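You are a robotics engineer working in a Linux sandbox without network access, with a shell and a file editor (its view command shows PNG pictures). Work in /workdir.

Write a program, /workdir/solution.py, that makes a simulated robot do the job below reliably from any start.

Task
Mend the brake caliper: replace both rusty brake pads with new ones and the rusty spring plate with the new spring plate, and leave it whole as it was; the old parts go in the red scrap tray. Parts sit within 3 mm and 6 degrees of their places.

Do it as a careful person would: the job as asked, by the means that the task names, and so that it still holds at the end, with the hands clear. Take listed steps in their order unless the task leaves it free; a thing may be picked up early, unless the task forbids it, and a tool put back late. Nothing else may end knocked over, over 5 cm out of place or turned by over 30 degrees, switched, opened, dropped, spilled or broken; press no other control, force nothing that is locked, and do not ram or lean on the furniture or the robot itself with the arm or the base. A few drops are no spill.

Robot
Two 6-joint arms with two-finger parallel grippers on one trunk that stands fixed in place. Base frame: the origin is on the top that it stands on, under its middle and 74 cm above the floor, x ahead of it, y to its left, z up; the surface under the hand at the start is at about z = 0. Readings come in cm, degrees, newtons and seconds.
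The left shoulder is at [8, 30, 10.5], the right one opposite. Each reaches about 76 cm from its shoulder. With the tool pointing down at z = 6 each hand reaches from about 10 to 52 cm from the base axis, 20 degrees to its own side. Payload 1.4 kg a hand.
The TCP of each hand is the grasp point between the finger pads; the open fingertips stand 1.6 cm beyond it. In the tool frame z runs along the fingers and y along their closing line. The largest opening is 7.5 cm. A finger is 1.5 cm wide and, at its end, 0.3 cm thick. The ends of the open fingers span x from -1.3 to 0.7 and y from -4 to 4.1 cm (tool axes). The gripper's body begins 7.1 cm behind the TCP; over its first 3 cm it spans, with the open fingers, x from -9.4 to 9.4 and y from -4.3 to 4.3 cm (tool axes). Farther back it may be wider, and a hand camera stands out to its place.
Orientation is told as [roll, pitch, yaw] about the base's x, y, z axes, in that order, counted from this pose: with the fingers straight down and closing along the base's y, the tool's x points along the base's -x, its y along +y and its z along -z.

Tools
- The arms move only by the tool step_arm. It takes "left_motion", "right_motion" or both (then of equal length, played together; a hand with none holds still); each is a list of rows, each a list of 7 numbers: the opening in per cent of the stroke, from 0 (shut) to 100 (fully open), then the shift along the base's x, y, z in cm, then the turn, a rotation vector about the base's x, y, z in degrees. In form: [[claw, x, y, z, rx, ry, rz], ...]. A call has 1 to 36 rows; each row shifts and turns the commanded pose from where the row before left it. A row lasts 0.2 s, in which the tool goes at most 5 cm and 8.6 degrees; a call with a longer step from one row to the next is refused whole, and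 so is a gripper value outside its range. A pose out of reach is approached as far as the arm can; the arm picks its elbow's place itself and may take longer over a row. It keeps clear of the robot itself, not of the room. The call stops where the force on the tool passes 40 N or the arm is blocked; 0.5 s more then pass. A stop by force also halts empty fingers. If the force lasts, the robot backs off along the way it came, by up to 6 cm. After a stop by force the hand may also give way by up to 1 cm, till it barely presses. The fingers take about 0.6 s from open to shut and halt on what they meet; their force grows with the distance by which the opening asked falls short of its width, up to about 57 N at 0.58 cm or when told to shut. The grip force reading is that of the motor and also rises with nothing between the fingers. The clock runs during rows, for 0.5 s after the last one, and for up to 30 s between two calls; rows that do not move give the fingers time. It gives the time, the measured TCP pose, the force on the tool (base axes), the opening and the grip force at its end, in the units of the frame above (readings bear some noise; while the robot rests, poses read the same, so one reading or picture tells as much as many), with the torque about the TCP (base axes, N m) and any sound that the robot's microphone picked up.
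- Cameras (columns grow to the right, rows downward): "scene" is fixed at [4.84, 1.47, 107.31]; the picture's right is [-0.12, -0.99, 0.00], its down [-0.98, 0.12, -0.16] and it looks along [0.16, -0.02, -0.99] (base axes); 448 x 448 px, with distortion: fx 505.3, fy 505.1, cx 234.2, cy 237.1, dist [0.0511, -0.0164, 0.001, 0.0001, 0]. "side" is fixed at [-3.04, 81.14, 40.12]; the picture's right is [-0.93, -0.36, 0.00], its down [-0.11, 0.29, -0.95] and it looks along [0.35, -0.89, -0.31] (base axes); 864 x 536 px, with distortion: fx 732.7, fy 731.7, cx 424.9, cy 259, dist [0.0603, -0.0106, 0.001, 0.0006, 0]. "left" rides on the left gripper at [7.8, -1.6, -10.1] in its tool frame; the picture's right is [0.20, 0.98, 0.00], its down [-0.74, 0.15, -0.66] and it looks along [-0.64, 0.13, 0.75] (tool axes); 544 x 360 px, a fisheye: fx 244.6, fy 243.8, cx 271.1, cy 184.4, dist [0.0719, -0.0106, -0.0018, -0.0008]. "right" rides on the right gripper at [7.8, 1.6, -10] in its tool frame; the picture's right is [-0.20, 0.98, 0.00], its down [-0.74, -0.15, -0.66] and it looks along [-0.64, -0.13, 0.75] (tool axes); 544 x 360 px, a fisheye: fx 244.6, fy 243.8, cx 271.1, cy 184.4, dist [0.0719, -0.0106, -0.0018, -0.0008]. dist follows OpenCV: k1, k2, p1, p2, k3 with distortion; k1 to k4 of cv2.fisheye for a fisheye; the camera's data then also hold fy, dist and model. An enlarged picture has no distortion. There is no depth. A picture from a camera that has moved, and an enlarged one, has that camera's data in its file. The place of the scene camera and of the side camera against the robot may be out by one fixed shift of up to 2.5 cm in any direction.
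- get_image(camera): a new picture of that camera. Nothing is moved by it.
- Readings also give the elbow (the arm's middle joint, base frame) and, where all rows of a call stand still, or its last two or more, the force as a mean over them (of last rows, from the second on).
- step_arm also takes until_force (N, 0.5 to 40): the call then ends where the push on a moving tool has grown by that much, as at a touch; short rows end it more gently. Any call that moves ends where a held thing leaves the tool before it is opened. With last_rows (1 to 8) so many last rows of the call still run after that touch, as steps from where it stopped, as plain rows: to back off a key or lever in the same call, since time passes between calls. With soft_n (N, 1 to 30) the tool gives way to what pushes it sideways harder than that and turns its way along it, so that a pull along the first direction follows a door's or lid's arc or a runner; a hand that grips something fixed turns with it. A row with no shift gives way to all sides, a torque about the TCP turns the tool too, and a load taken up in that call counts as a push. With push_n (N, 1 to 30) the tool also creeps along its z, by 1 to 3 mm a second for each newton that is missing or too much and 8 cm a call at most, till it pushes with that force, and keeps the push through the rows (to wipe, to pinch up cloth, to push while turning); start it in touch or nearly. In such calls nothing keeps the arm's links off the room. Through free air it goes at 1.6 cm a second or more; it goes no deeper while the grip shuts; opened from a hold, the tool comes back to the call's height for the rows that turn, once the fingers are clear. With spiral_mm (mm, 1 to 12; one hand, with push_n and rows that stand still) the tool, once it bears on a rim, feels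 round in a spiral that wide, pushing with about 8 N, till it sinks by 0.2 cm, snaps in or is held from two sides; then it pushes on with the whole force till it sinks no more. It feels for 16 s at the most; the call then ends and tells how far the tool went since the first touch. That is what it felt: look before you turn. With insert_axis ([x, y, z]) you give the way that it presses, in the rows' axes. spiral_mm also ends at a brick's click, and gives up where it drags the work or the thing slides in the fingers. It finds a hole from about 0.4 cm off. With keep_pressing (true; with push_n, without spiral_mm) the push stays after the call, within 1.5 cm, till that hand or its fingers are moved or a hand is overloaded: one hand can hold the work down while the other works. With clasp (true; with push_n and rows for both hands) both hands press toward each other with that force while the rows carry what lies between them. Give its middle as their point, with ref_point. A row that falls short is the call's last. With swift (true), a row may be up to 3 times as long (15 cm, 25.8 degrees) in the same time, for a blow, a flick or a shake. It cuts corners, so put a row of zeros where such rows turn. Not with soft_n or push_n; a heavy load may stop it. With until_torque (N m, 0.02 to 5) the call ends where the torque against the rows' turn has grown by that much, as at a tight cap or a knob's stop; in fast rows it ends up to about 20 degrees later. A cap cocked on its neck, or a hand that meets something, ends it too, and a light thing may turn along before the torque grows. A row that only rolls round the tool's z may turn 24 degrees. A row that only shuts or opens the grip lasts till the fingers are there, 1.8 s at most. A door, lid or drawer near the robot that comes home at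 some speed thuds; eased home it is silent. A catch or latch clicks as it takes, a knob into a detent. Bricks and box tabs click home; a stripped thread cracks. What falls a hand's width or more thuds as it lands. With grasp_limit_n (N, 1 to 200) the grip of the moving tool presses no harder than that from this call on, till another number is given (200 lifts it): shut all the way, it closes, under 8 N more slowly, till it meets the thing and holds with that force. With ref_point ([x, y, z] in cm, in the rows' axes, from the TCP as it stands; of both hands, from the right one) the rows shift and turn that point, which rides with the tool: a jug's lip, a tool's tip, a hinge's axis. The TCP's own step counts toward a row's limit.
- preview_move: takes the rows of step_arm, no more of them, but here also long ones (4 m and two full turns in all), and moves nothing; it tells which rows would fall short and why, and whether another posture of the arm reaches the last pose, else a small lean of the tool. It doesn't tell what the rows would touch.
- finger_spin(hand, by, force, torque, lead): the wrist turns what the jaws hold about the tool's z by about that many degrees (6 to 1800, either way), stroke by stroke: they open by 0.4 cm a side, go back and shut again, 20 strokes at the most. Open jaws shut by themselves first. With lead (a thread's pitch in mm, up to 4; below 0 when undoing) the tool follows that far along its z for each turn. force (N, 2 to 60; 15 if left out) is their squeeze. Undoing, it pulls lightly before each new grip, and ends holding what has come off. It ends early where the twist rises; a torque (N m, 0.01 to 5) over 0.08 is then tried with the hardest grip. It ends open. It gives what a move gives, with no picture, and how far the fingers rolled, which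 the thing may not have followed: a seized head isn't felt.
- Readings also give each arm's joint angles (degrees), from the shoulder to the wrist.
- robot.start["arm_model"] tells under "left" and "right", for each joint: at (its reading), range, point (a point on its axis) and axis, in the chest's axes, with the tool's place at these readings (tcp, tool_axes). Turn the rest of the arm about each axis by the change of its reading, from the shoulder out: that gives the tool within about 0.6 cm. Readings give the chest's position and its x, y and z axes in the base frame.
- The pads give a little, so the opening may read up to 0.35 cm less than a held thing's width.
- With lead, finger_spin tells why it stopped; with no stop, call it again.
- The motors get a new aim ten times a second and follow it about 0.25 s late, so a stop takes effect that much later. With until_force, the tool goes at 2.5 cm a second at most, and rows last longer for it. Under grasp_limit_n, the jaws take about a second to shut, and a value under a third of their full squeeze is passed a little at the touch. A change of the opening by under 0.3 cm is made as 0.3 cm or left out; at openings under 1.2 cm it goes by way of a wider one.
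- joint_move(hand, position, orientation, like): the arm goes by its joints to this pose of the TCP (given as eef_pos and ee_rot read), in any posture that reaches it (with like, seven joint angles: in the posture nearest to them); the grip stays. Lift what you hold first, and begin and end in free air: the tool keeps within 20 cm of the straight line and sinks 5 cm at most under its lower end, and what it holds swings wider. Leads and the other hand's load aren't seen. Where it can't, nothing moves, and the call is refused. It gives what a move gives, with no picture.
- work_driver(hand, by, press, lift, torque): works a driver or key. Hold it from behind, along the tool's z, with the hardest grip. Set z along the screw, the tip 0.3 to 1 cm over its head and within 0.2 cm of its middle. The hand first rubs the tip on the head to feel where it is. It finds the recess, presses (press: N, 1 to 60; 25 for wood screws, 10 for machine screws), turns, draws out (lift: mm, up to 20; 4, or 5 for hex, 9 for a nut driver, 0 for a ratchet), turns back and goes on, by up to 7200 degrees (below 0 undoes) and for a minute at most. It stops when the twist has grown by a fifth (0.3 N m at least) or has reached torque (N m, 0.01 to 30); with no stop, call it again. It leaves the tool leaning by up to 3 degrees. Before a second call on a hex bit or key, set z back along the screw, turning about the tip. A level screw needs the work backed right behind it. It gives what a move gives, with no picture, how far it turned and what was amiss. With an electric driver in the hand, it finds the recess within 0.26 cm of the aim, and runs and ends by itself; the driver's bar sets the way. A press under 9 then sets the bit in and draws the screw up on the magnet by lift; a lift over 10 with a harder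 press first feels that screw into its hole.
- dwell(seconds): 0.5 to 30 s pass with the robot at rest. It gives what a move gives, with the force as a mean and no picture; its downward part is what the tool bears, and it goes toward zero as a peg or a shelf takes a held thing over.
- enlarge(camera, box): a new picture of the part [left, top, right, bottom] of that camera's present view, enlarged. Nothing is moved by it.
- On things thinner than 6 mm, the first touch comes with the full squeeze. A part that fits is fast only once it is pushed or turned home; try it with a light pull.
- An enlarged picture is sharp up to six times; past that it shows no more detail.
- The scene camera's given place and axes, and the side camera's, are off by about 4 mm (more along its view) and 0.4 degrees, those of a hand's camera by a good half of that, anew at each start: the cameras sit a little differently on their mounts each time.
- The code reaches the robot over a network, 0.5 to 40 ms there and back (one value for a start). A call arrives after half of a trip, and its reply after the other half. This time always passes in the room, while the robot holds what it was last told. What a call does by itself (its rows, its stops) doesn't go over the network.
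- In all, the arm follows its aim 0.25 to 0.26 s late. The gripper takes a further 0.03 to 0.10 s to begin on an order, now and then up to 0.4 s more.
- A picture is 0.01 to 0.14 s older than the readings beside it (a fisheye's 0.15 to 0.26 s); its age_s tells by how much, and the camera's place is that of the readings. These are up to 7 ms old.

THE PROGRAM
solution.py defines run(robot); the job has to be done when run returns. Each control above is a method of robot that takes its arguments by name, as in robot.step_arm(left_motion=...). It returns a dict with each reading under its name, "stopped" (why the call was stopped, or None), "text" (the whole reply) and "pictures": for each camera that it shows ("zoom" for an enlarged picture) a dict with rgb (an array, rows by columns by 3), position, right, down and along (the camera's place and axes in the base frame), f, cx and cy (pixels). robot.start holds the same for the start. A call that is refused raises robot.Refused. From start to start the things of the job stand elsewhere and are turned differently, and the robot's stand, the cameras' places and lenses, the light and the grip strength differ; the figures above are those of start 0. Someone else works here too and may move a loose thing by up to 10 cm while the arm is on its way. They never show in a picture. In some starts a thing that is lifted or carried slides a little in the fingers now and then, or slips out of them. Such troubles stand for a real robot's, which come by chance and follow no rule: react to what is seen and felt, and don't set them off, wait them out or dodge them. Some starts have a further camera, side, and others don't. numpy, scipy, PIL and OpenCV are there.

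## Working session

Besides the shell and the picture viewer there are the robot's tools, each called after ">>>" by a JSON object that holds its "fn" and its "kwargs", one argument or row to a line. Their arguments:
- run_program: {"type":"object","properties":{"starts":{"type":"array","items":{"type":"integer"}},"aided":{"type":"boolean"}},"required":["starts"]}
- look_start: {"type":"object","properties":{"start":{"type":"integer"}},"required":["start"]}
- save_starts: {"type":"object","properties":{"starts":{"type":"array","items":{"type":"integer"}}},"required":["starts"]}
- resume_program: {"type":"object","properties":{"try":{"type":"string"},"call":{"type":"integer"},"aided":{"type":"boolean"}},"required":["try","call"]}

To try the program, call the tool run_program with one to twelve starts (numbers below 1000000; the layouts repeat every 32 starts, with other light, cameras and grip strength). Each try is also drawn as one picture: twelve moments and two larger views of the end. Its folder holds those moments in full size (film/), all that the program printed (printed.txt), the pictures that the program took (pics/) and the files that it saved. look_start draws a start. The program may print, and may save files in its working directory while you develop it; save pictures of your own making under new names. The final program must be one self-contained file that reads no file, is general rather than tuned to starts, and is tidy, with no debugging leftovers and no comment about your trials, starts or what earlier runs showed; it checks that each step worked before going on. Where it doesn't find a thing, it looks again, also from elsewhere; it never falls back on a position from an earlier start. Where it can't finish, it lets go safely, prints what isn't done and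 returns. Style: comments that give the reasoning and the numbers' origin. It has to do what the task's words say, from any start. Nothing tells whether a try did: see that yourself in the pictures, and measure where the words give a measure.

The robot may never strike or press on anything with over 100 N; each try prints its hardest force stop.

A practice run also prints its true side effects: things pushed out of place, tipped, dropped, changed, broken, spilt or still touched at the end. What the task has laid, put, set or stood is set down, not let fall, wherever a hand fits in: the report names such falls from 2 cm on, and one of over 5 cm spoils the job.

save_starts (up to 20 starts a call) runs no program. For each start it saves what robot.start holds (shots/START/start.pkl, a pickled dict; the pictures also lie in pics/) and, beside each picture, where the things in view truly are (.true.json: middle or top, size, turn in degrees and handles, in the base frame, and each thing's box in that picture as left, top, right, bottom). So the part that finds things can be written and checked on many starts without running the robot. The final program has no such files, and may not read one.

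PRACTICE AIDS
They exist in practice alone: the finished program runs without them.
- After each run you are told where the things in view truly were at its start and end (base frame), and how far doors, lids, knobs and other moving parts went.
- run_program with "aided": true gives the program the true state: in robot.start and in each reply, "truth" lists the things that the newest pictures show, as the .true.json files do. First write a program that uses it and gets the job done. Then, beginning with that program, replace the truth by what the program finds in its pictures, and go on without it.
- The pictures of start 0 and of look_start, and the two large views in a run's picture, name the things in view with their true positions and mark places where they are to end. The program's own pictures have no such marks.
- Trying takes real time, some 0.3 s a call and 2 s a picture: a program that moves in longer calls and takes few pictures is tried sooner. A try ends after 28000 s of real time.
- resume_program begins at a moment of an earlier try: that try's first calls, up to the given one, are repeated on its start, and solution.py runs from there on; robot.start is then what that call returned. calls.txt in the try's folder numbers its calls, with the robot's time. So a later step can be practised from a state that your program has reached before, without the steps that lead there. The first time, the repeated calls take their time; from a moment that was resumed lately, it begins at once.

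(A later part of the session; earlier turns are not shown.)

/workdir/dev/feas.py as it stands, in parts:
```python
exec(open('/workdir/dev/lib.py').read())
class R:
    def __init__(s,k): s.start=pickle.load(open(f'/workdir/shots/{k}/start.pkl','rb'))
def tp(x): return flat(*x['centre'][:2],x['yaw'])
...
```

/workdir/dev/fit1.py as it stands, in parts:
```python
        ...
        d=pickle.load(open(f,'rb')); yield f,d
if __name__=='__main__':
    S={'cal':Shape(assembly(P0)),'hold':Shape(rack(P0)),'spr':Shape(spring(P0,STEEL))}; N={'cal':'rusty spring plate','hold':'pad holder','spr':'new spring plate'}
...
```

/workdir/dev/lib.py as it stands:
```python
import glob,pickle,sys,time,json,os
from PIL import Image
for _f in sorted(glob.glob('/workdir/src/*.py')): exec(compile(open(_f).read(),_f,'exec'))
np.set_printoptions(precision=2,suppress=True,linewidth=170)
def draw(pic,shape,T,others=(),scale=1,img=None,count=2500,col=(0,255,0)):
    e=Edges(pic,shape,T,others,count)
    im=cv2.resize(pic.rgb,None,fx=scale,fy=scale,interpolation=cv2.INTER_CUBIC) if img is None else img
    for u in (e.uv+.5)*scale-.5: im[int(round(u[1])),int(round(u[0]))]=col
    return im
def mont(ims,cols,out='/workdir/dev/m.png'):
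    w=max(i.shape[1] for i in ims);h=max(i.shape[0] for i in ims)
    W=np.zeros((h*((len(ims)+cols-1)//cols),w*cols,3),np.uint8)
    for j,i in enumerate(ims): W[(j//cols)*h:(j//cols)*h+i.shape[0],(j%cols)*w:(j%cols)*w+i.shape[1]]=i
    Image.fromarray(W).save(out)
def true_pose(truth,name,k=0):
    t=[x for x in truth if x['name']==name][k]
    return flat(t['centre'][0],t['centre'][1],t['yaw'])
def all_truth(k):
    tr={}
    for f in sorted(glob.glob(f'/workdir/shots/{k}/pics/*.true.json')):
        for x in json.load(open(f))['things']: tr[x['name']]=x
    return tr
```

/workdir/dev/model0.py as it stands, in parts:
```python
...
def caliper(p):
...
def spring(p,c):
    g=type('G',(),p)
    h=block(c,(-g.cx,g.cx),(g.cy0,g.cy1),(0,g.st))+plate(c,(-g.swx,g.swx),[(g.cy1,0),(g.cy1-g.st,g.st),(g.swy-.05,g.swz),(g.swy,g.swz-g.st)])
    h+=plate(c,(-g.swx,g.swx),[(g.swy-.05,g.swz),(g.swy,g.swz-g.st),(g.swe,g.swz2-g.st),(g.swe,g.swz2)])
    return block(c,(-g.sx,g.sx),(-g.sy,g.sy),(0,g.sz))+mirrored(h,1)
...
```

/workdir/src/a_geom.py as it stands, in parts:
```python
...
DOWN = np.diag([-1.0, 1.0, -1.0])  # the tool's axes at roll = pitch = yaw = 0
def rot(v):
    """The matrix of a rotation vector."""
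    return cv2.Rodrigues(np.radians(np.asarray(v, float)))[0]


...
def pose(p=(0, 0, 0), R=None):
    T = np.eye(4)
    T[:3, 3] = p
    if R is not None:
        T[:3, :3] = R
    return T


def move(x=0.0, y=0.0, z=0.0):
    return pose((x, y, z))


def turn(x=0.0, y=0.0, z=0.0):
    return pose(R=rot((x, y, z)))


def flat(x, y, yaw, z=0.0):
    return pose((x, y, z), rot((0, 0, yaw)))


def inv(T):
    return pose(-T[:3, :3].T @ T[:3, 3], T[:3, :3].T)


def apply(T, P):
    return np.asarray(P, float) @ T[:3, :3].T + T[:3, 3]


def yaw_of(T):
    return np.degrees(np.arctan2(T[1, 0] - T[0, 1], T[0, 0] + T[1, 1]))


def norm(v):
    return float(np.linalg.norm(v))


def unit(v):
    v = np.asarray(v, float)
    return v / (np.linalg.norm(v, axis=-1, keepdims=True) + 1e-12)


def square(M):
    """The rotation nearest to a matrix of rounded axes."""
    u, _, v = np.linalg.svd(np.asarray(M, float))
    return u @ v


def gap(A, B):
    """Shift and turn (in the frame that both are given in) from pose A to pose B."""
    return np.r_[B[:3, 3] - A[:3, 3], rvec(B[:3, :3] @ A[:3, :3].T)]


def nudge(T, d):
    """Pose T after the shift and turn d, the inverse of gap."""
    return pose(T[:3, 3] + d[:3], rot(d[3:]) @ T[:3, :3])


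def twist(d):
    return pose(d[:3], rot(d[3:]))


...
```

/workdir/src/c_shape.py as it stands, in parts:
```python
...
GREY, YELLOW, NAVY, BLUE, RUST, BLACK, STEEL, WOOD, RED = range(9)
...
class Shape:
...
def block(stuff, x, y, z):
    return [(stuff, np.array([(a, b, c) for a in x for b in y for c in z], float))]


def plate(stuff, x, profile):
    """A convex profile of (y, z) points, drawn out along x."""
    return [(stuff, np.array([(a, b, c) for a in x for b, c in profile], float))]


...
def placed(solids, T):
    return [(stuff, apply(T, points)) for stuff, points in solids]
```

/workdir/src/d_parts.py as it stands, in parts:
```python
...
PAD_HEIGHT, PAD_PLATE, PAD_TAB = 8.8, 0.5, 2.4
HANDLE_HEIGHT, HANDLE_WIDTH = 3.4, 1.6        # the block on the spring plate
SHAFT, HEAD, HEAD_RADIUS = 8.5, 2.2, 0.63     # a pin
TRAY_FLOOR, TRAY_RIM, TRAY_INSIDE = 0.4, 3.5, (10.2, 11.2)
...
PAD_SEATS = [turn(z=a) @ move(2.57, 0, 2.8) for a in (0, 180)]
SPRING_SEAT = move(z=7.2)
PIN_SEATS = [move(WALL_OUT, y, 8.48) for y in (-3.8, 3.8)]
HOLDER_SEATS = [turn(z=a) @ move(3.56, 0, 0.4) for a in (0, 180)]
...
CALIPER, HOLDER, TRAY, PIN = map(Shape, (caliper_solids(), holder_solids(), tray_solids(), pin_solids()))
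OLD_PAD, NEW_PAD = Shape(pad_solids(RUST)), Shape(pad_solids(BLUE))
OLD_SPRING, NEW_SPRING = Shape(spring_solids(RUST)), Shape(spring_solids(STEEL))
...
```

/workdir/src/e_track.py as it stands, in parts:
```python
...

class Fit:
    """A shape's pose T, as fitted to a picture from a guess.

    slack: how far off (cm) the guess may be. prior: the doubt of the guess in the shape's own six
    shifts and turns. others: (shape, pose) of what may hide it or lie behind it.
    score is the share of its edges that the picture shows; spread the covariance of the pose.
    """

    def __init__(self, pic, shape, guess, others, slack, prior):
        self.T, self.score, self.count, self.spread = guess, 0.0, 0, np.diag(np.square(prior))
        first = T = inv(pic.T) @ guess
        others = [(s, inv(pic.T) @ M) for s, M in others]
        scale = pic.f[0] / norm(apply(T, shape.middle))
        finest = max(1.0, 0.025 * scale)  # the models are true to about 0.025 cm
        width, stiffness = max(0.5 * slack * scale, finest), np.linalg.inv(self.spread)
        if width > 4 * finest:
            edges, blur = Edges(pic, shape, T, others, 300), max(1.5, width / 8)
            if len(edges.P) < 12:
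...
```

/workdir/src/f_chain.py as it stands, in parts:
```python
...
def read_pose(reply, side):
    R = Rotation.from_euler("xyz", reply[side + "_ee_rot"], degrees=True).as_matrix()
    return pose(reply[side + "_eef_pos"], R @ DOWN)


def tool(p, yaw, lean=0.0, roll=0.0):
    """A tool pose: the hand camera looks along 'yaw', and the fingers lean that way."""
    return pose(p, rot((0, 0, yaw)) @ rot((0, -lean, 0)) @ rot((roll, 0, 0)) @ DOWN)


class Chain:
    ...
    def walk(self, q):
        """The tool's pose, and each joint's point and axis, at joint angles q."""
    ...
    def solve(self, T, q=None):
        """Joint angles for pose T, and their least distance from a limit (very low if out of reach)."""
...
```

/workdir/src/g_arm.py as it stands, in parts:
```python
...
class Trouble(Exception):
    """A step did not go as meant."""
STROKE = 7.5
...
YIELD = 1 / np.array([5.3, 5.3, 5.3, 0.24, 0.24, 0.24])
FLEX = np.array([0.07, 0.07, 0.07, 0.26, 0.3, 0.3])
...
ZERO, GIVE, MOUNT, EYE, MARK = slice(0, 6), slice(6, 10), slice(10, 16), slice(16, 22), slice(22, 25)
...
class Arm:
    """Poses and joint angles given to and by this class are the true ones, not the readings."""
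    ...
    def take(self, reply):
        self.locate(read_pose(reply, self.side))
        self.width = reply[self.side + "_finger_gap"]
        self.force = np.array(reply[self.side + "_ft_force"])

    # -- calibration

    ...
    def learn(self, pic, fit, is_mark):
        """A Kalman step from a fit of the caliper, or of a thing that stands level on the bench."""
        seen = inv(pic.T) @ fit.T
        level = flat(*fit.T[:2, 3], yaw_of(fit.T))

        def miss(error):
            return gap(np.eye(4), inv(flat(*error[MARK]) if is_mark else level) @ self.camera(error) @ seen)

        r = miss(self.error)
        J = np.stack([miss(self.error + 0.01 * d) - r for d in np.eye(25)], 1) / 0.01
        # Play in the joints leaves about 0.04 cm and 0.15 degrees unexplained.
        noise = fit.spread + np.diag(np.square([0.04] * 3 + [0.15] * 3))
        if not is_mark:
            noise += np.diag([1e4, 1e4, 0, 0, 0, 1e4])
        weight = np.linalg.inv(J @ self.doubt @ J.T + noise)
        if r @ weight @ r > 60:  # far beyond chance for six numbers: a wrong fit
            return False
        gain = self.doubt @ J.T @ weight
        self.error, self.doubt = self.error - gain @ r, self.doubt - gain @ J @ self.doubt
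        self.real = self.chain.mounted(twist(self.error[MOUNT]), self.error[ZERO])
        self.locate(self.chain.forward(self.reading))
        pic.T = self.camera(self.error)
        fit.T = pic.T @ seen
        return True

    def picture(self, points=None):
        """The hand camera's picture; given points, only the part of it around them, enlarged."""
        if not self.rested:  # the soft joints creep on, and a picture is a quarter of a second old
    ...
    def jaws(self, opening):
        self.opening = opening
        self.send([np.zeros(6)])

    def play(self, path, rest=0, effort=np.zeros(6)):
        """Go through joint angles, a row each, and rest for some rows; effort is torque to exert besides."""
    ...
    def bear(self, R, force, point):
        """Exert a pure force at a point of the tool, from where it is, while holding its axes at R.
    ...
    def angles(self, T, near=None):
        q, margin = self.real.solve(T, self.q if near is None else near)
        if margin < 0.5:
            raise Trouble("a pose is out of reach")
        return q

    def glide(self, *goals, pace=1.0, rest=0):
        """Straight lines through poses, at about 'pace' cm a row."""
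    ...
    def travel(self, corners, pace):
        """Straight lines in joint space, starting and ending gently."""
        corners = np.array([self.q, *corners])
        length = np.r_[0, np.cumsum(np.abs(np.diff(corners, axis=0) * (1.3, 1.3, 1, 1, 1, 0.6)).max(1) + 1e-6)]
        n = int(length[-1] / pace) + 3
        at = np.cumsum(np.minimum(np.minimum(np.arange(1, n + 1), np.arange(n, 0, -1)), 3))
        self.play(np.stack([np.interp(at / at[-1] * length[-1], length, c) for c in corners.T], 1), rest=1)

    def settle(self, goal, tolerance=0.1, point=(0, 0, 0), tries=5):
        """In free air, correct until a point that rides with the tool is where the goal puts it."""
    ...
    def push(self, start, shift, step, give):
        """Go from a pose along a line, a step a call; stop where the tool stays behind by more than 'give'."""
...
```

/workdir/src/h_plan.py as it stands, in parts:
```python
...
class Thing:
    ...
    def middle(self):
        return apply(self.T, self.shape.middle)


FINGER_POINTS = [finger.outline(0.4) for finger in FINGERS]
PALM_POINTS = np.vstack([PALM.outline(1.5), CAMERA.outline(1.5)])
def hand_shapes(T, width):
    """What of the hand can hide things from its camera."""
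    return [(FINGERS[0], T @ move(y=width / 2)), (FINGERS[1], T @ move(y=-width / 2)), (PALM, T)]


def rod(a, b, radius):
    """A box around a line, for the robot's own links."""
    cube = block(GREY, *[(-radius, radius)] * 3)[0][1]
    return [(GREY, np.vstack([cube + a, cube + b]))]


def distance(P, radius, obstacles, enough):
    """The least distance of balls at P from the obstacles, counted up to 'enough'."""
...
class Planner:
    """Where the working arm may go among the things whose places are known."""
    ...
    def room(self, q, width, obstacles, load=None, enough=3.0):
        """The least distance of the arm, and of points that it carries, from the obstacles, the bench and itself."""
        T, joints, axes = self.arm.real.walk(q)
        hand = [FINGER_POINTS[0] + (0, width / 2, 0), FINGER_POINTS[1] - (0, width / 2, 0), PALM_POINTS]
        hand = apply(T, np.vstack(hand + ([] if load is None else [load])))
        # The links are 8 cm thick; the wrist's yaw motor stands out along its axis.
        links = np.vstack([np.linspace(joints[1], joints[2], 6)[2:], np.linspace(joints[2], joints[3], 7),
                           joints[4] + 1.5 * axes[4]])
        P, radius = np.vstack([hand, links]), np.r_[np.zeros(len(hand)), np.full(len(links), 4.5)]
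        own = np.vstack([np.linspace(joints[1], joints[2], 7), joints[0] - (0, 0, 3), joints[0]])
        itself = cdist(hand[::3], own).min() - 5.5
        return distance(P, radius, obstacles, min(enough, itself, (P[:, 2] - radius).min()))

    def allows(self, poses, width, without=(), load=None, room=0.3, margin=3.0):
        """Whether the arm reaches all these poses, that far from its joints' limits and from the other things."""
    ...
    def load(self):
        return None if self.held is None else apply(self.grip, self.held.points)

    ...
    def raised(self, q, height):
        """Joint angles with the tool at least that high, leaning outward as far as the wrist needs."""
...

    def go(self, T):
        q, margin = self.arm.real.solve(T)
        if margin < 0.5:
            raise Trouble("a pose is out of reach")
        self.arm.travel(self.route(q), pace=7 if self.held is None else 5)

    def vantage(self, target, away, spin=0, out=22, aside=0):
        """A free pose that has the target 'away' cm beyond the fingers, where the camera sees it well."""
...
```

```bash
cd /workdir && python3 - <<'EOF'
s=open('src/e_track.py').read()
s=s.replace('''    slack: how far off (cm) the guess may be. prior: the doubt of the guess in the shape's own six
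    shifts and turns. others''','''    slack: how far off (cm) the guess may be. prior: the covariance of the guess in the shape's own
    six shifts and turns. others''')
s=s.replace("guess, 0.0, 0, np.diag(np.square(prior))","guess, 0.0, 0, prior")
s=s.replace('''class Fit:''','''def doubt(sizes, about=np.eye(4)):
    """The covariance of a pose whose shifts and turns have these doubts in the frame 'about' of its own."""
    R, A = about[:3, :3], np.zeros((6, 6))
    A[:3, :3] = A[3:, 3:] = R
    A[:3, 3:] = np.radians(np.cross(about[:3, 3], R.T).T)
    return A @ np.diag(np.square(sizes)) @ A.T


class Fit:''')
open('src/e_track.py','w').write(s)

s=open('src/g_arm.py').read()
s=s.replace('''        self.force = np.array(reply[self.side + "_ft_force"])
''','''        self.force = np.array(reply[self.side + "_ft_force"])
        self.text = reply["text"]
''')
s=s.replace('''        r = miss(self.error)
''','''        # The model is not exact, so what was learnt in other postures counts for a little less.
        self.doubt[ZERO, ZERO] += np.diag(np.square(0.1 * LAG))
        r = miss(self.error)
''')
s+='''    def drive(self, R, point, way, length, force):
        """Move a point of the tool along 'way' against a tight fit, with a force that grows until it yields.

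        It ends after 'length', at a snap or at the most force that the soft wrist can lead by, and
        tells how far the point has gone.
        """
        start, gone = apply(self.T, point), 0.0
        for _ in range(40):
            self.bear(R, force * way, point)
            step = (apply(self.T, point) - start) @ way - gone
            gone += step
            if gone > length or force > 27 or "snap" in self.text or "pop" in self.text:
                break
            force = max(1.0, force + (2 if step < 0.08 else 2.5 * (0.45 - step)))
        return gone, force


'''
s=s.replace('''        return True


    def drive''','''        return True

    def drive''')
open('src/g_arm.py','w').write(s)

s=open('src/h_plan.py').read()
s=s.replace("min() - 5.5","min() - 5.0")
s=s.replace('''    def go(self, T):''','''    def eased(self, T, point, axis=None):
        """Pose T, tipped about a point (and a level axis) no more than the wrist needs to reach it."""
        outward = -rot((0, 0, self.bearing(point)))[:, 1]
        axis = outward if axis is None else axis * np.sign(axis @ outward)
        for angle in range(0, 41, 4):
            tipped = pose(point) @ turn(*angle * axis) @ pose(-point) @ T
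            if self.arm.real.solve(tipped)[1] > 4:
                return tipped
        return T

    def go(self, T):''')
open('src/h_plan.py','w').write(s)
EOF
cat > src/j_hand.py <<'EOF'
# ---------------------------------------------------------------------------
# Taking hold and letting go
# ---------------------------------------------------------------------------

TIP = 1.6  # the fingertips stand this far beyond the TCP
UP = np.array([0.0, 0.0, 1.0])


def pin_grasp(lean, depth):
    """The tool in a pin's frame: on the head, with the shaft under the camera and the tips 'depth' past the axis."""
    return tool((1.4, 0, 0), 0, lean) @ move(z=depth - TIP)


def pad_grasp(yaw, lean):
    """On the faces of a pad's tab, down to the height of the ears."""
    return tool((-PAD_PLATE / 2, 0, PAD_HEIGHT - 2.2), yaw, lean) @ move(z=-TIP)


def spring_grasp(yaw, lean):
    """On the handle. At a lean near 18 degrees the flared fingers have room between the pads' tabs."""
    return tool((0, 0, HANDLE_HEIGHT - 1.5), yaw, lean) @ move(z=-TIP)


def resting(shape, T, level):
    """Pose T, lifted or lowered until the shape touches that level."""
    return move(z=level - apply(T, shape.corners)[:, 2].min()) @ T


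def first(options, what):
    for option in options:
        return option
    raise Trouble(f"there is no room to {what}")


class Hand:
    """The working arm, with what it knows of the things around it."""

    def __init__(self, arm, things):
        self.arm, self.things, self.caliper = arm, things, things[0]
        self.plan = Planner(arm, things)

    # -- seeing

    def around(self, thing):
        """All else that may show in a picture of the thing."""
        if self.plan.held:
            self.plan.held.T = self.arm.T @ self.plan.grip
        others = [(t.shape, t.T) for t in self.things if t is not thing and t.T is not None]
        return others + hand_shapes(self.arm.T, self.arm.width)

    def picture(self, thing, margin=0.0):
        self.around(thing)
        box = block(GREY, *zip(thing.shape.low - margin, thing.shape.high + margin))[0][1]
        return self.arm.picture(apply(thing.T, box if margin else thing.shape.corners))

    def fit(self, pic, thing, slack, prior, guess=None):
        return Fit(pic, thing.shape, thing.T if guess is None else guess, self.around(thing), slack, prior)

    def sight_caliper(self, slack=0.25):
        """Set the arm's calibration right by a look at the caliper."""
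        pic = self.picture(self.caliper, slack if slack > 1 else 0)
        fit = self.fit(pic, self.caliper, slack, doubt([slack] * 3 + [3 * slack] * 3, move(z=6)))
        if fit.score < 0.3 or fit.count < 200 or not self.arm.learn(pic, fit, True):
            return False
        change = flat(*self.arm.error[MARK]) @ inv(self.caliper.T)
        for thing in self.things:
            if thing.T is not None:
                thing.T = change @ thing.T
        return True

    def sight(self, thing, slack, turn_slack=8.0):
        """Set right the place of a thing that rests on something; tells whether it is there."""
        pic = self.picture(thing, slack)
        level = inv(thing.T) @ pose(thing.middle())
        fit = self.fit(pic, thing, slack, doubt([slack, slack, 0.12, 0.4, 0.4, turn_slack], level))
        if fit.score < 0.3:
            return False
        thing.T = fit.T
        return True

    def sight_held(self, turns=(0,)):
        """Set right how the held thing lies in the fingers, between which it can slide and swivel."""
        thing, pinch = self.plan.held, move(z=1.0)
        pic = self.picture(thing, 0.5)
        prior = doubt([0.3, 0.03, 0.3, 0.2, 5, 0.2], inv(self.plan.grip) @ pinch)
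        guesses = [self.arm.T @ pinch @ turn(y=angle) @ inv(pinch) @ self.plan.grip for angle in turns]
        fit = max((self.fit(pic, thing, 0.25, prior, guess) for guess in guesses), key=lambda f: f.score)
        if fit.score > 0.3:
            self.plan.grip = inv(self.arm.T) @ fit.T
        return fit.score > 0.3

    # -- holding

    def at(self, T):
        """The tool's pose that has the held thing at T."""
        return T @ inv(self.plan.grip)

    def held_pose(self):
        return self.arm.T @ self.plan.grip

    def close_on(self, thing, grasp, way, thickness):
        """Come in to a grasp from the shift 'way' off it, and shut."""
        goal = thing.T @ grasp
        self.arm.glide(pose(way) @ goal)
        self.arm.settle(pose(way) @ goal, 0.12)
        if not self.arm.push(self.arm.T, goal[:3, 3] - self.arm.T[:3, 3], 1.5, 0.4):
            raise Trouble(f"the fingers met something at the {thing.name}")
        self.arm.jaws(0)
        if not thickness - 0.35 < self.arm.width < thickness + 0.15:  # the finger pads give a little
            raise Trouble(f"the fingers missed the {thing.name}")
        # Shutting centres the thing and lays its faces on the fingers; the rest of the miss stays.
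        off = gap(np.eye(4), inv(self.arm.T) @ goal) * (1, 0, 1, 0, 1, 0)
        self.plan.held, self.plan.grip = thing, twist(off) @ inv(grasp)

    def let_go(self, opening, way):
        """Open and draw back by the shift 'way'."""
        thing = self.plan.held
        thing.T, self.plan.held = self.held_pose(), None
        self.arm.jaws(opening)
        end = pose(way) @ self.arm.T
        self.arm.glide(self.plan.eased(end, end[:3, 3]))


EOF
cat > src/k_job.py <<'EOF'
# ---------------------------------------------------------------------------
# The job
# ---------------------------------------------------------------------------

PIN_REST = move(z=HEAD_RADIUS) @ turn(y=-2.8)  # a pin lies on the rim of its head and the end of its shaft


class Job(Hand):
    def __init__(self, arm, things):
        super().__init__(arm, things)

    def calibrate(self):
        views = [(18, 0, 22, 0), (15, -50, 25, 15), (13, -95, 28, 0), (13, -40, 45, -15), (13, 40, 45, 15),
                 (13, 95, 28, 0), (13, 50, 25, -20), (11, 0, 15, 0), (12, 0, 25, 30), (12, 0, 25, -30)]
        good = 0
        for view in views:
            T = self.plan.vantage(apply(self.caliper.T, (0, 0, 5)), *view)
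            if T is not None:
                self.plan.go(T)
                good += self.sight_caliper([3, 1.5, 1.5, 1.2, 0.6][min(good, 4)])
        if good < 6:
            raise Trouble("the arm could not be calibrated on the caliper")

    # -- pins

    def pull_pin(self, pin, seat):
        arm, plan = self.arm, self.plan
        lean, roll = first(((lean, roll) for lean in (10, 15, 20) for roll in (0, 10, -10, 20, -20, 30, -30)
                            if plan.allows([self.caliper.T @ seat @ turn(x=roll) @ M @ pin_grasp(lean, 0.9)
                                            for M in (move(), move(0.5, 0, 5), move(11))], 3, [pin], room=0.1, margin=10)),
                           "reach a pin")
        grasp, arm.opening = pin_grasp(lean, 0.9), 3.0
        pin.T = self.caliper.T @ seat @ turn(x=roll)
        plan.go(pin.T @ move(0.5, 0, 5) @ grasp)
        self.sight_caliper()
        self.close_on(pin, grasp, pin.T[:3, :3] @ (0.2, 0, 2.0), 2 * HEAD_RADIUS)
        start, out = arm.T, self.caliper.T[:3, 0]
        gone, _ = arm.drive(start[:3, :3], (0, 0, 0.7), out, 4.5, 6.0)
        if gone < 3:
            raise Trouble("a pin is stuck")
        arm.glide(pose(10.5 * out) @ start)
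        self.sight_held(range(-24, 25, 8))

    def lay_pin(self, pin):
        arm, plan = self.arm, self.plan
        spots = [pose((*arm.real.base[:2], 0)) @ turn(z=bearing) @ move(r) @ PIN_REST
                 for r in (26, 30, 34) for bearing in range(-80, 81, 8)]
        obstacles = plan.obstacles()

        def merit(T):
            P = apply(T, pin.points)
            if P[:, 0].min() < 12:
                return -np.inf
            return distance(P, np.zeros(len(P)), obstacles, 6) - 0.05 * norm(T[:2, 3] - self.caliper.T[:2, 3])

        def reaches(T):
            return plan.allows([move(z=z) @ T @ pin_grasp(lean, 0.5) for lean in (8, 30) for z in (1, 5)], 3, margin=6)

        spot = first(filter(reaches, sorted(spots, key=merit, reverse=True)), "lay a pin down")
        goal = self.at(spot)
        goal = move(z=max(0.15 - apply(goal, FINGER_POINTS[0])[:, 2].min(), 0.05)) @ goal
        plan.go(move(z=3) @ goal)
        arm.glide(move(z=1) @ goal)
        arm.settle(move(z=1) @ goal, 0.15)
        arm.glide(goal)
        self.let_go(2.5, 5 * UP)
        pin.T = spot
        self.sight(pin, 1.5)

    def take_pin(self, pin):
        arm, plan = self.arm, self.plan
        grasp, arm.opening = turn(y=2.8) @ pin_grasp(10, 0.5), 3.0
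        plan.go(move(z=4) @ pin.T @ grasp)
        if not self.sight(pin, 1.0):
            raise Trouble("a pin is not where it was")
        self.close_on(pin, grasp, 1.6 * UP, 2 * HEAD_RADIUS)
        arm.glide(move(z=3) @ arm.T)

    def fit_pin(self, pin, seat):
        arm, plan = self.arm, self.plan
        roll = first((roll for roll in (0, 10, -10, 20, -20, 30, -30)
                      if plan.allows([self.at(self.caliper.T @ seat @ turn(x=roll) @ M)
                                      for M in (move(), move(0.5, 0, 5), move(11))], 3, room=0.05, margin=10)),
                     "put a pin in")
        seat = seat @ turn(x=roll)
        plan.go(self.at(self.caliper.T @ seat @ move(3, 0, 5)))
        self.sight_caliper()
        seat, inward = self.caliper.T @ seat, -self.caliper.T[:3, 0]
        arm.glide(self.at(seat @ move(SHAFT + 2, 0, 3)), self.at(seat @ move(SHAFT + 1.5)))
        for aside, up in [(0, 0), (0, 0.35), (0, -0.35), (0.3, 0), (-0.3, 0), (0, 0.7), (0, -0.7)]:
            start = self.at(seat @ move(SHAFT + 0.7, aside, up))
            arm.glide(start)
            arm.settle(start, 0.1, apply(plan.grip, (-SHAFT, 0, 0)))
            if arm.push(start, 2.4 * inward, 0.6, 0.6):
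                break
        else:
            raise Trouble("a pin did not find its hole")
        arm.push(self.at(seat @ move(SHAFT - 1.7)), (SHAFT - 1.7) * inward, 0.7, 0.9)
        left = (inv(seat) @ self.held_pose())[0, 3]
        R, point = self.at(seat)[:3, :3], apply(plan.grip, (1.4, 0, 0))
        gone, force = arm.drive(R, point, inward, left + 0.5, 6.0)
        for _ in range(2):
            arm.bear(R, 0.85 * force * inward, point)
        arm.bear(R, 2 * inward, point)
        self.let_go(3.0, seat[:3, :3] @ (0.5, 0, 5))
        pin.T = seat

    # -- the old parts

    def take_old(self, thing, seat, grasps, opening, thickness, lift):
        arm, plan = self.arm, self.plan
        thing.T = self.caliper.T @ seat
        grasp = first((g for g in grasps if plan.allows([move(z=z) @ thing.T @ g for z in (0, lift)], opening,
                                                        self.things, margin=5)), f"reach the {thing.name}")
        arm.opening = opening
        above = move(z=4.5) @ thing.T @ grasp
        plan.go(plan.eased(above, above[:3, 3]))
        self.sight_caliper()
        self.close_on(thing, grasp, 2.6 * UP, thickness)
        if not arm.push(arm.T, lift * UP, 0.8, 0.7):
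            raise Trouble(f"the {thing.name} is stuck")

    def take_old_spring(self, spring):
        grasps = [spring_grasp(yaw, lean) for lean in (18, 22, 14) for yaw in (0, 180)]
        self.take_old(spring, SPRING_SEAT, grasps, 2.8, HANDLE_WIDTH, 2.4)
        out = self.at(self.caliper.T @ SPRING_SEAT @ move(z=5.5))
        self.arm.glide(self.plan.eased(out, apply(self.caliper.T, (0, 0, 12.7)), self.caliper.T[:3, 0]))

    def take_old_pad(self, pad, seat):
        grasps = [pad_grasp(yaw, lean) for lean in (20, 25, 15, 30) for yaw in (90, -90)]
        self.take_old(pad, seat, grasps, 2.4, PAD_PLATE, 7.4)

    def berths(self, thing, tilts, opening, level, obstacles):
        """Ways to lay the held thing in the tray, the farthest first: (as let go, as it comes to lie)."""
        tray, plan = self.tray, self.plan
        spots = [tray.T @ move(x, y) for x in np.arange(-8, 8.1, 2) for y in np.arange(-9, 9.1, 2)]
        for spot in sorted(spots, key=lambda T: -norm(T[:2, 3] - self.arm.real.base[:2])):
            for yaw in range(0, 360, 15):
                for tilt, lying in tilts:
                    end = turn(z=yaw) @ turn(y=lying)
                    shift = spot @ pose(-apply(end, thing.shape.middle))
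                    end = resting(thing.shape, shift @ end, level)
                    P = apply(end, thing.points)
                    if (np.abs(apply(inv(tray.T), P)[:, :2]) > np.subtract(TRAY_INSIDE, 0.7)).any():
                        continue
                    start = resting(thing.shape, end @ turn(y=tilt - lying), level + 0.05)
                    goal = self.at(start)
                    if goal[:2, 2] @ unit(spot[:2, 3] - self.arm.real.base[:2]) < 0.2:
                        continue
                    if distance(P, np.zeros(len(P)), obstacles, 0.5) < 0.5:
                        continue
                    if plan.allows([goal, move(z=4) @ goal], opening, room=0.4, margin=8):
                        yield start, end

    def scrap(self, thing):
        arm, plan = self.arm, self.plan
        if thing.shape is OLD_PAD:
            tilts, opening = [(s * a, s * 90) for a in (52, 60) for s in (1, -1)], STROKE
        else:
            tilts, opening = [(s * a, 0) for a in (0, 15, 30) for s in (1, -1)][1:], 3.5
        start, end = first(self.berths(thing, tilts, opening, TRAY_FLOOR, plan.obstacles(self.tray)), "lay a part in the tray")
        goal = self.at(start)
        plan.go(move(z=4) @ goal)
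        self.sight_held()
        goal = self.at(start)
        arm.glide(move(z=1.5) @ goal)
        arm.settle(move(z=1.5) @ goal, 0.25)
        arm.push(move(z=1.5) @ goal, -1.5 * UP, 0.5, 0.4)
        self.let_go(opening, -3.5 * arm.T[:3, 2] + 1.5 * UP)
        thing.T = end

    # -- the new parts

    def take_new(self, thing, seat, grasps, opening, thickness, lift):
        arm, plan = self.arm, self.plan
        seat = self.caliper.T @ seat
        grasp = first((g for g in grasps
                       if plan.allows([thing.T @ g, thing.T @ g @ move(z=-5), move(z=3) @ thing.T @ g], opening, [thing])
                       and plan.allows([move(z=z) @ seat @ g for z in (0, lift)], opening, self.things)),
                      f"reach the {thing.name}")
        arm.opening = opening
        plan.go(thing.T @ grasp @ move(z=-5))
        if not self.sight(thing, 1.0):
            raise Trouble(f"the {thing.name} is not where it was")
        self.close_on(thing, grasp, -2.6 * (thing.T @ grasp)[:3, 2], thickness)
        if not arm.push(arm.T, 3 * UP, 1.0, 0.7):
            raise Trouble(f"the {thing.name} is stuck")

    def take_new_pad(self, pad, seat):
        grasps = [pad_grasp(yaw, lean) for lean in (20, 25, 15, 30, 10) for yaw in (90, -90)]
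        self.take_new(pad, seat, grasps, 2.6, PAD_PLATE, 7.2)

    def take_new_spring(self, spring):
        grasps = [spring_grasp(yaw, lean) for lean in (18, 22, 14) for yaw in (0, 180)]
        self.take_new(spring, SPRING_SEAT, grasps, 3.6, HANDLE_WIDTH, 2.4)

    def fit_pad(self, pad, seat):
        arm, plan = self.arm, self.plan
        plan.go(self.at(self.caliper.T @ seat @ move(-0.6, 0, 7.4)))
        self.sight_caliper()
        self.sight_held()
        seat = self.caliper.T @ seat
        start = self.at(seat @ move(-0.6, 0, 7.0))
        arm.glide(start)
        arm.settle(start, 0.1, apply(plan.grip, (0, 0, 0)))
        if not arm.push(start, -2.5 * UP, 0.5, 0.35):
            raise Trouble("a new pad caught on a bridge")
        start = self.at(seat @ move(0.25, 0, 4.5))
        arm.glide(start, pace=0.3)
        if not arm.push(start, -4.6 * UP, 0.6, 0.4):
            raise Trouble("a new pad caught on the disc")
        self.let_go(2.4, 4.5 * UP)
        pad.T = seat

    def fit_spring(self, spring):
        arm, plan = self.arm, self.plan
        seat = self.caliper.T @ SPRING_SEAT
        if (seat[:3, :3].T @ (arm.T @ plan.grip)[:3, 0])[0] < -9:
            pass
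        way = self.caliper.T[:3, 0]

        def over(x, z, roll):
            T = self.caliper.T @ SPRING_SEAT @ move(x, 0, z)
            return plan.eased(self.at(T @ turn(y=roll)), T[:3, 3], way)

        plan.go(over(0, 6, 0))
        self.sight_caliper()
        self.sight_held()
        arm.glide(over(0, 5.2, 0))
        arm.settle(over(0, 5.2, 0), 0.08, apply(plan.grip, (0, 0, 0)))
        for z in np.arange(4.8, -0.2, -0.5):
            goal = over(0, z, 0)
            arm.play([arm.angles(goal)])
            if arm.T[2, 3] - goal[2, 3] > 0.35:
                raise Trouble("the new spring plate caught")
        self.let_go(2.8, 5 * UP)
        spring.T = self.caliper.T @ SPRING_SEAT


EOF
cat > dev/aid.py <<'EOF'
def truth_pose(truth,name,k=0):
    t=[x for x in truth if x['name']==name][k]; return flat(t['centre'][0],t['centre'][1],t['yaw'])
def aided_job(robot,cls,tr):
    C=truth_pose(tr,'rusty spring plate'); H=truth_pose(tr,'pad holder')
    cal=Thing('caliper',CALIPER,C); pins=[Thing('pin',PIN,C@M) for M in PIN_SEATS]; old=[Thing('old pad',OLD_PAD,C@M) for M in PAD_SEATS]
    ospr=Thing('old spring',OLD_SPRING,C@SPRING_SEAT); holder=Thing('holder',HOLDER,H); new=[Thing('new pad',NEW_PAD,H@M) for M in HOLDER_SEATS]
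    spr=Thing('new spring',NEW_SPRING,truth_pose(tr,'new spring plate')); tray=Thing('tray',TRAY,C@move(31.5,3.5))
    side='left' if C[1,3]>0 else 'right'; arm=Arm(robot,side); arm.error[MARK]=(*C[:2,3],yaw_of(C))
    j=cls(arm,[cal,*pins,*old,ospr,holder,*new,spr,tray]); j.tray=tray; j.pins,j.old,j.ospr,j.new,j.spr,j.holder=pins,old,ospr,new,spr,holder
    idle=Arm(robot,'right' if side=='left' else 'left'); P=Planner(idle,[]); s=1 if side=='right' else -1
    idle.travel([P.raised(idle.q,26),idle.chain.solve(tool((6+22*np.cos(.9),s*(30+22*np.sin(.9)),28),s*52,30))[0]],7)
    T,pts,_=idle.real.walk(idle.q); j.plan.fixed=[(Shape(rod(np.zeros(3),100*UP,5)+sum((rod(a,b,5) for a,b in zip([pts[0]-6*UP,*pts[1:]],[*pts[1:],T[:3,3]])),[])),np.eye(4))]
    arm.travel([j.plan.raised(arm.q,19)],5)
    return j
def sequence(j):
    st=[('calibrate',j.calibrate,())]
    for p,M in zip(j.pins,PIN_SEATS): st+=[('pull',j.pull_pin,(p,M)),('lay',j.lay_pin,(p,))]
    st+=[('ospr',j.take_old_spring,(j.ospr,)),('scrap',j.scrap,(j.ospr,))]
    for p,M in zip(j.old,PAD_SEATS): st+=[('opad',j.take_old_pad,(p,M)),('scrap',j.scrap,(p,))]
    for p,M in zip(j.new,PAD_SEATS): st+=[('npad',j.take_new_pad,(p,M)),('fitpad',j.fit_pad,(p,M))]
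    st+=[('nspr',j.take_new_spring,(j.spr,)),('fitspr',j.fit_spring,(j.spr,))]
    for p,M in zip(j.pins,PIN_SEATS): st+=[('takepin',j.take_pin,(p,)),('fitpin',j.fit_pin,(p,M))]
    return st
def run(robot):
    j=aided_job(robot,Job,robot.start['truth']); DBG['job']=j
    for n,f,a in sequence(j):
        log('=====',n,DBG['calls'])
        try: f(*a)
        except Trouble as e: print('TROUBLE',n,e); return
    j.arm.travel([j.plan.raised(j.arm.q,24)],5); print('done')
EOF
cat > dev/mock.py <<'EOF'
exec(open('/workdir/dev/lib.py').read())
exec(open('/workdir/dev/aid.py').read())
from scipy.spatial.transform import Rotation
class Mock:
    def __init__(s,k):
        s.start=pickle.load(open(f'/workdir/shots/{k}/start.pkl','rb')); s.T={h:read_pose(s.start,h) for h in('left','right')}; s.w=7.5; s.path=[]; s.rows=0; s.calls=0; s.thick=None
    def reply(s):
        r=dict(stopped=None,text='')
        for h,T in s.T.items(): r.update({h+'_eef_pos':T[:3,3],h+'_ee_rot':Rotation.from_matrix(T[:3,:3]@DOWN).as_euler('xyz',degrees=True),h+'_finger_gap':s.w,h+'_ft_force':[0,0,0]})
        return r
    def step_arm(s,**k):
        s.calls+=1
        for h in s.T:
            for r in k.get(h+'_motion',[]): s.T[h]=nudge(s.T[h],np.array(r[1:])); s.w=max(r[0]*.075,s.thick or 0); s.path.append((h,s.T[h])); s.rows+=1
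        return s.reply()
LAG=LAG*0; YIELD=YIELD*0; FLEX=FLEX*0
def _drive(self,R,point,way,length,force): self.glide(pose(way*min(length,4))@self.T); return 4,10
Arm.drive=_drive; Arm.bend=lambda s,q,e:np.zeros(6)
class MJ(Job):
    def sight_caliper(s,*a): return True
    def sight(s,*a): return True
    def sight_held(s,*a): return True
    def close_on(s,t,g,w,th): s.arm.robot.thick=th-.1; super().close_on(t,g,w,th)
def box(x):
    a,b,c=x['size']
    if x['name']=='leaflet': return Shape(placed(plate(GREY,(-21,21),[(-9.7,0),(9.7,0),(9.7,26.5)]),np.eye(4))),flat(*x['centre'][:2],x['yaw'])
    return Shape(block(GREY,(-a/2,a/2),(-b/2,b/2),(0,c))),flat(*x['centre'][:2],x['yaw'])
if __name__=='__main__':
  for k in map(int,sys.argv[1:]):
    r=Mock(k); tr=all_truth(k); j=aided_job(r,MJ,list(tr.values())); t0=time.time(); out=[]
    ob={n:box(tr[n]) for n in ['leaflet','caliper cleaner aerosol','pad paste tub','caliper brush'] if n in tr}
    for n,f,a in sequence(j):
        r.path=[]; t1=time.time()
        try: f(*a)
        except Trouble as e:
            out.append(f'{n}:{e}'); j.plan.held=None
            if a: a[0].T=None
            if n not in('scrap','nspr','npad','fitpad','fitspr'): break
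            continue
        except (TypeError,ValueError,AttributeError): continue
        if time.time()-t1>8: out.append(f'{n} slow {time.time()-t1:.0f}')
        if n=='scrap': out.append('%s'%np.round(apply(inv(j.tray.T),a[0].middle())[:2]))
        q=None
        for h,T in r.path:
            q=j.arm.real.solve(T,q)[0]; Tt,jt,ax=j.arm.real.walk(q); P=np.vstack([apply(T,np.vstack([PALM_POINTS,*FINGER_POINTS])),jt[3:5]]); rad=np.r_[np.zeros(len(P)-2),4.5,4.5]
            for on,o in ob.items():
                d=distance(P,rad,[o],3)
                if d<3: out.append(f'{n} near {on[:9]} {d:.1f}')
    seen={}
    for o in out: key=o.rsplit(' ',1)[0] if 'near' in o else o; seen[key]=min(seen.get(key,o),o,key=lambda v:float(v.rsplit(' ',1)[1]) if 'near' in v else 0)
    print(k,'%.0fs'%(time.time()-t0),r.calls,r.rows,list(seen.values()),flush=True)
EOF
time python3 dev/mock.py 5 9
```

```text
5 3s 207 902 ['[6. 1.]', '[-4.  5.]', '[ 0. -5.]', 'nspr:no free way was found', 'fitspr:a pose is out of reach']
9 2s 160 717 ['[6. 5.]', '[ 4. -5.]', '[-2.  3.]', 'fitspr:a pose is out of reach', 'takepin:a pose is out of reach']
real	0m5.993s
user	0m6.120s
sys	0m0.032s
```

```bash
cd /workdir && sed -i "s/            out.append(f'{n}:{e}'); j.plan.held=None/            import traceback; out.append(f'{n}:{e} @'+','.join(f'{x.name}:{x.lineno}' for x in traceback.extract_tb(e.__traceback__)[1:3])); j.plan.held=None/" dev/mock.py && python3 dev/mock.py 5 9; grep -n "" src/k_job.py | sed -n '195,225p'
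```

```text
5 3s 207 902 ['[6. 1.]', '[-4.  5.]', '[ 0. -5.]', 'nspr:no free way was found @take_new_spring:195,take_new:182', 'fitspr:a pose is out of reach @fit_spring:226,go:136']
9 2s 160 717 ['[6. 5.]', '[ 4. -5.]', '[-2.  3.]', 'fitspr:a pose is out of reach @fit_spring:229,glide:167', 'takepin:a pose is out of reach @take_pin:76,close_on:23']
195:        self.take_new(spring, SPRING_SEAT, grasps, 3.6, HANDLE_WIDTH, 2.4)
196:
197:    def fit_pad(self, pad, seat):
198:        arm, plan = self.arm, self.plan
199:        plan.go(self.at(self.caliper.T @ seat @ move(-0.6, 0, 7.4)))
200:        self.sight_caliper()
201:        self.sight_held()
202:        seat = self.caliper.T @ seat
203:        start = self.at(seat @ move(-0.6, 0, 7.0))
204:        arm.glide(start)
205:        arm.settle(start, 0.1, apply(plan.grip, (0, 0, 0)))
206:        if not arm.push(start, -2.5 * UP, 0.5, 0.35):
207:            raise Trouble("a new pad caught on a bridge")
208:        start = self.at(seat @ move(0.25, 0, 4.5))
209:        arm.glide(start, pace=0.3)
210:        if not arm.push(start, -4.6 * UP, 0.6, 0.4):
211:            raise Trouble("a new pad caught on the disc")
212:        self.let_go(2.4, 4.5 * UP)
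213:        pad.T = seat
214:
215:    def fit_spring(self, spring):
216:        arm, plan = self.arm, self.plan
217:        seat = self.caliper.T @ SPRING_SEAT
218:        if (seat[:3, :3].T @ (arm.T @ plan.grip)[:3, 0])[0] < -9:
219:            pass
220:        way = self.caliper.T[:3, 0]
221:
222:        def over(x, z, roll):
223:            T = self.caliper.T @ SPRING_SEAT @ move(x, 0, z)
224:            return plan.eased(self.at(T @ turn(y=roll)), T[:3, 3], way)
225:
```

```bash
cd /workdir && python3 - <<'EOF'
s=open('src/k_job.py').read()
s=s.replace('''    def take_new(self, thing, seat, grasps, opening, thickness, lift):
        arm, plan = self.arm, self.plan
        seat = self.caliper.T @ seat
        grasp = first((g for g in grasps
                       if plan.allows([thing.T @ g, thing.T @ g @ move(z=-5), move(z=3) @ thing.T @ g], opening, [thing])
                       and plan.allows([move(z=z) @ seat @ g for z in (0, lift)], opening, self.things)),
                      f"reach the {thing.name}")
''','''    def take_new(self, thing, seat, grasps, opening, thickness, lift):
        arm, plan = self.arm, self.plan
        seat = self.caliper.T @ seat
        poses = [thing.T, thing.T @ turn(z=180)] if thing.shape is NEW_SPRING else [thing.T]
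        thing.T, grasp = first(((T, g) for g in grasps for T in poses
                                if plan.allows([T @ g, T @ g @ move(z=-5), move(z=3) @ T @ g], opening, [thing])
                                and plan.allows([move(z=z) @ seat @ g for z in (0, lift)], opening, self.things)),
                               f"reach the {thing.name}")
''')
s=s.replace('''        seat = self.caliper.T @ SPRING_SEAT
        if (seat[:3, :3].T @ (arm.T @ plan.grip)[:3, 0])[0] < -9:
            pass
''','')
open('src/k_job.py','w').write(s)
EOF
cat > /tmp/d.py <<'EOF'
__name__='x'
exec(open('/workdir/dev/mock.py').read())
k=int(sys.argv[1]); r=Mock(k); tr=all_truth(k); j=aided_job(r,MJ,list(tr.values()))
for n,f,a in sequence(j):
    try: f(*a)
    except Trouble as e:
        import traceback; tb=e.__traceback__
        while tb.tb_next: tb=tb.tb_next
        print(n,e,{k:v for k,v in tb.tb_frame.f_locals.items() if k in('q','margin','T','ends','best_room','start','goal','level','spare','near')}); print([ (t.name,t.T[:2,3]) for t in j.things]); break
EOF
python3 /tmp/d.py 5; python3 /tmp/d.py 9
```

```text
nspr no free way was found {'goal': array([ 72.78, -10.69, 123.06,  58.63, 105.64,  59.54]), 'start': array([ 41.11,   4.39,  93.11,  67.17, 102.99,  39.35]), 'ends': [np.float64(1.7344972643624672), np.float64(1.2932133127823118)], 'level': 14, 'best_room': np.float64(-0.8320488998518325), 'spare': np.float64(-1.2177944134066188)}
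[('caliper', array([31.5,  7. ])), ('pin', array([38.68, 39.36])), ('pin', array([28.05, 43.77])), ('old pad', array([ 44.4, -20.5])), ('old pad', array([ 31.14, -28.75])), ('old spring', array([ 36. , -30.5])), ('holder', array([31. , 25.5])), ('new pad', array([31.5 ,  4.43])), ('new pad', array([31.5 ,  9.57])), ('new spring', array([15.8,  7.2])), ('tray', array([ 35. , -24.5]))]
fitspr a pose is out of reach {'T': array([[ -0.67,   0.71,   0.22,  38.15],
       [  0.67,   0.71,  -0.22, -21.95],
       [ -0.31,   0.  ,  -0.95,  15.82],
       [  0.  ,   0.  ,   0.  ,   1.  ]]), 'near': array([  15.5 ,   10.22,   82.98,   77.72,  105.6 , -300.76]), 'q': array([  15.5 ,    9.91,   85.18,   75.82,  105.6 , -300.76]), 'margin': np.float64(-182.75537285564883)}
[('caliper', array([ 38.5, -22.3])), ('pin', array([ 29.76, -40.58])), ('pin', array([ 32.06, -51.85])), ('old pad', array([ 65.65, -51.57])), ('old pad', array([ 66.16, -34.75])), ('old spring', array([ 71.03, -42.81])), ('holder', array([ 19.8, -15.6])), ('new pad', array([ 40.32, -24.12])), ('new pad', array([ 36.68, -20.48])), ('new spring', array([15.4,  0.5])), ('tray', array([ 63.25, -42.1 ]))]
```

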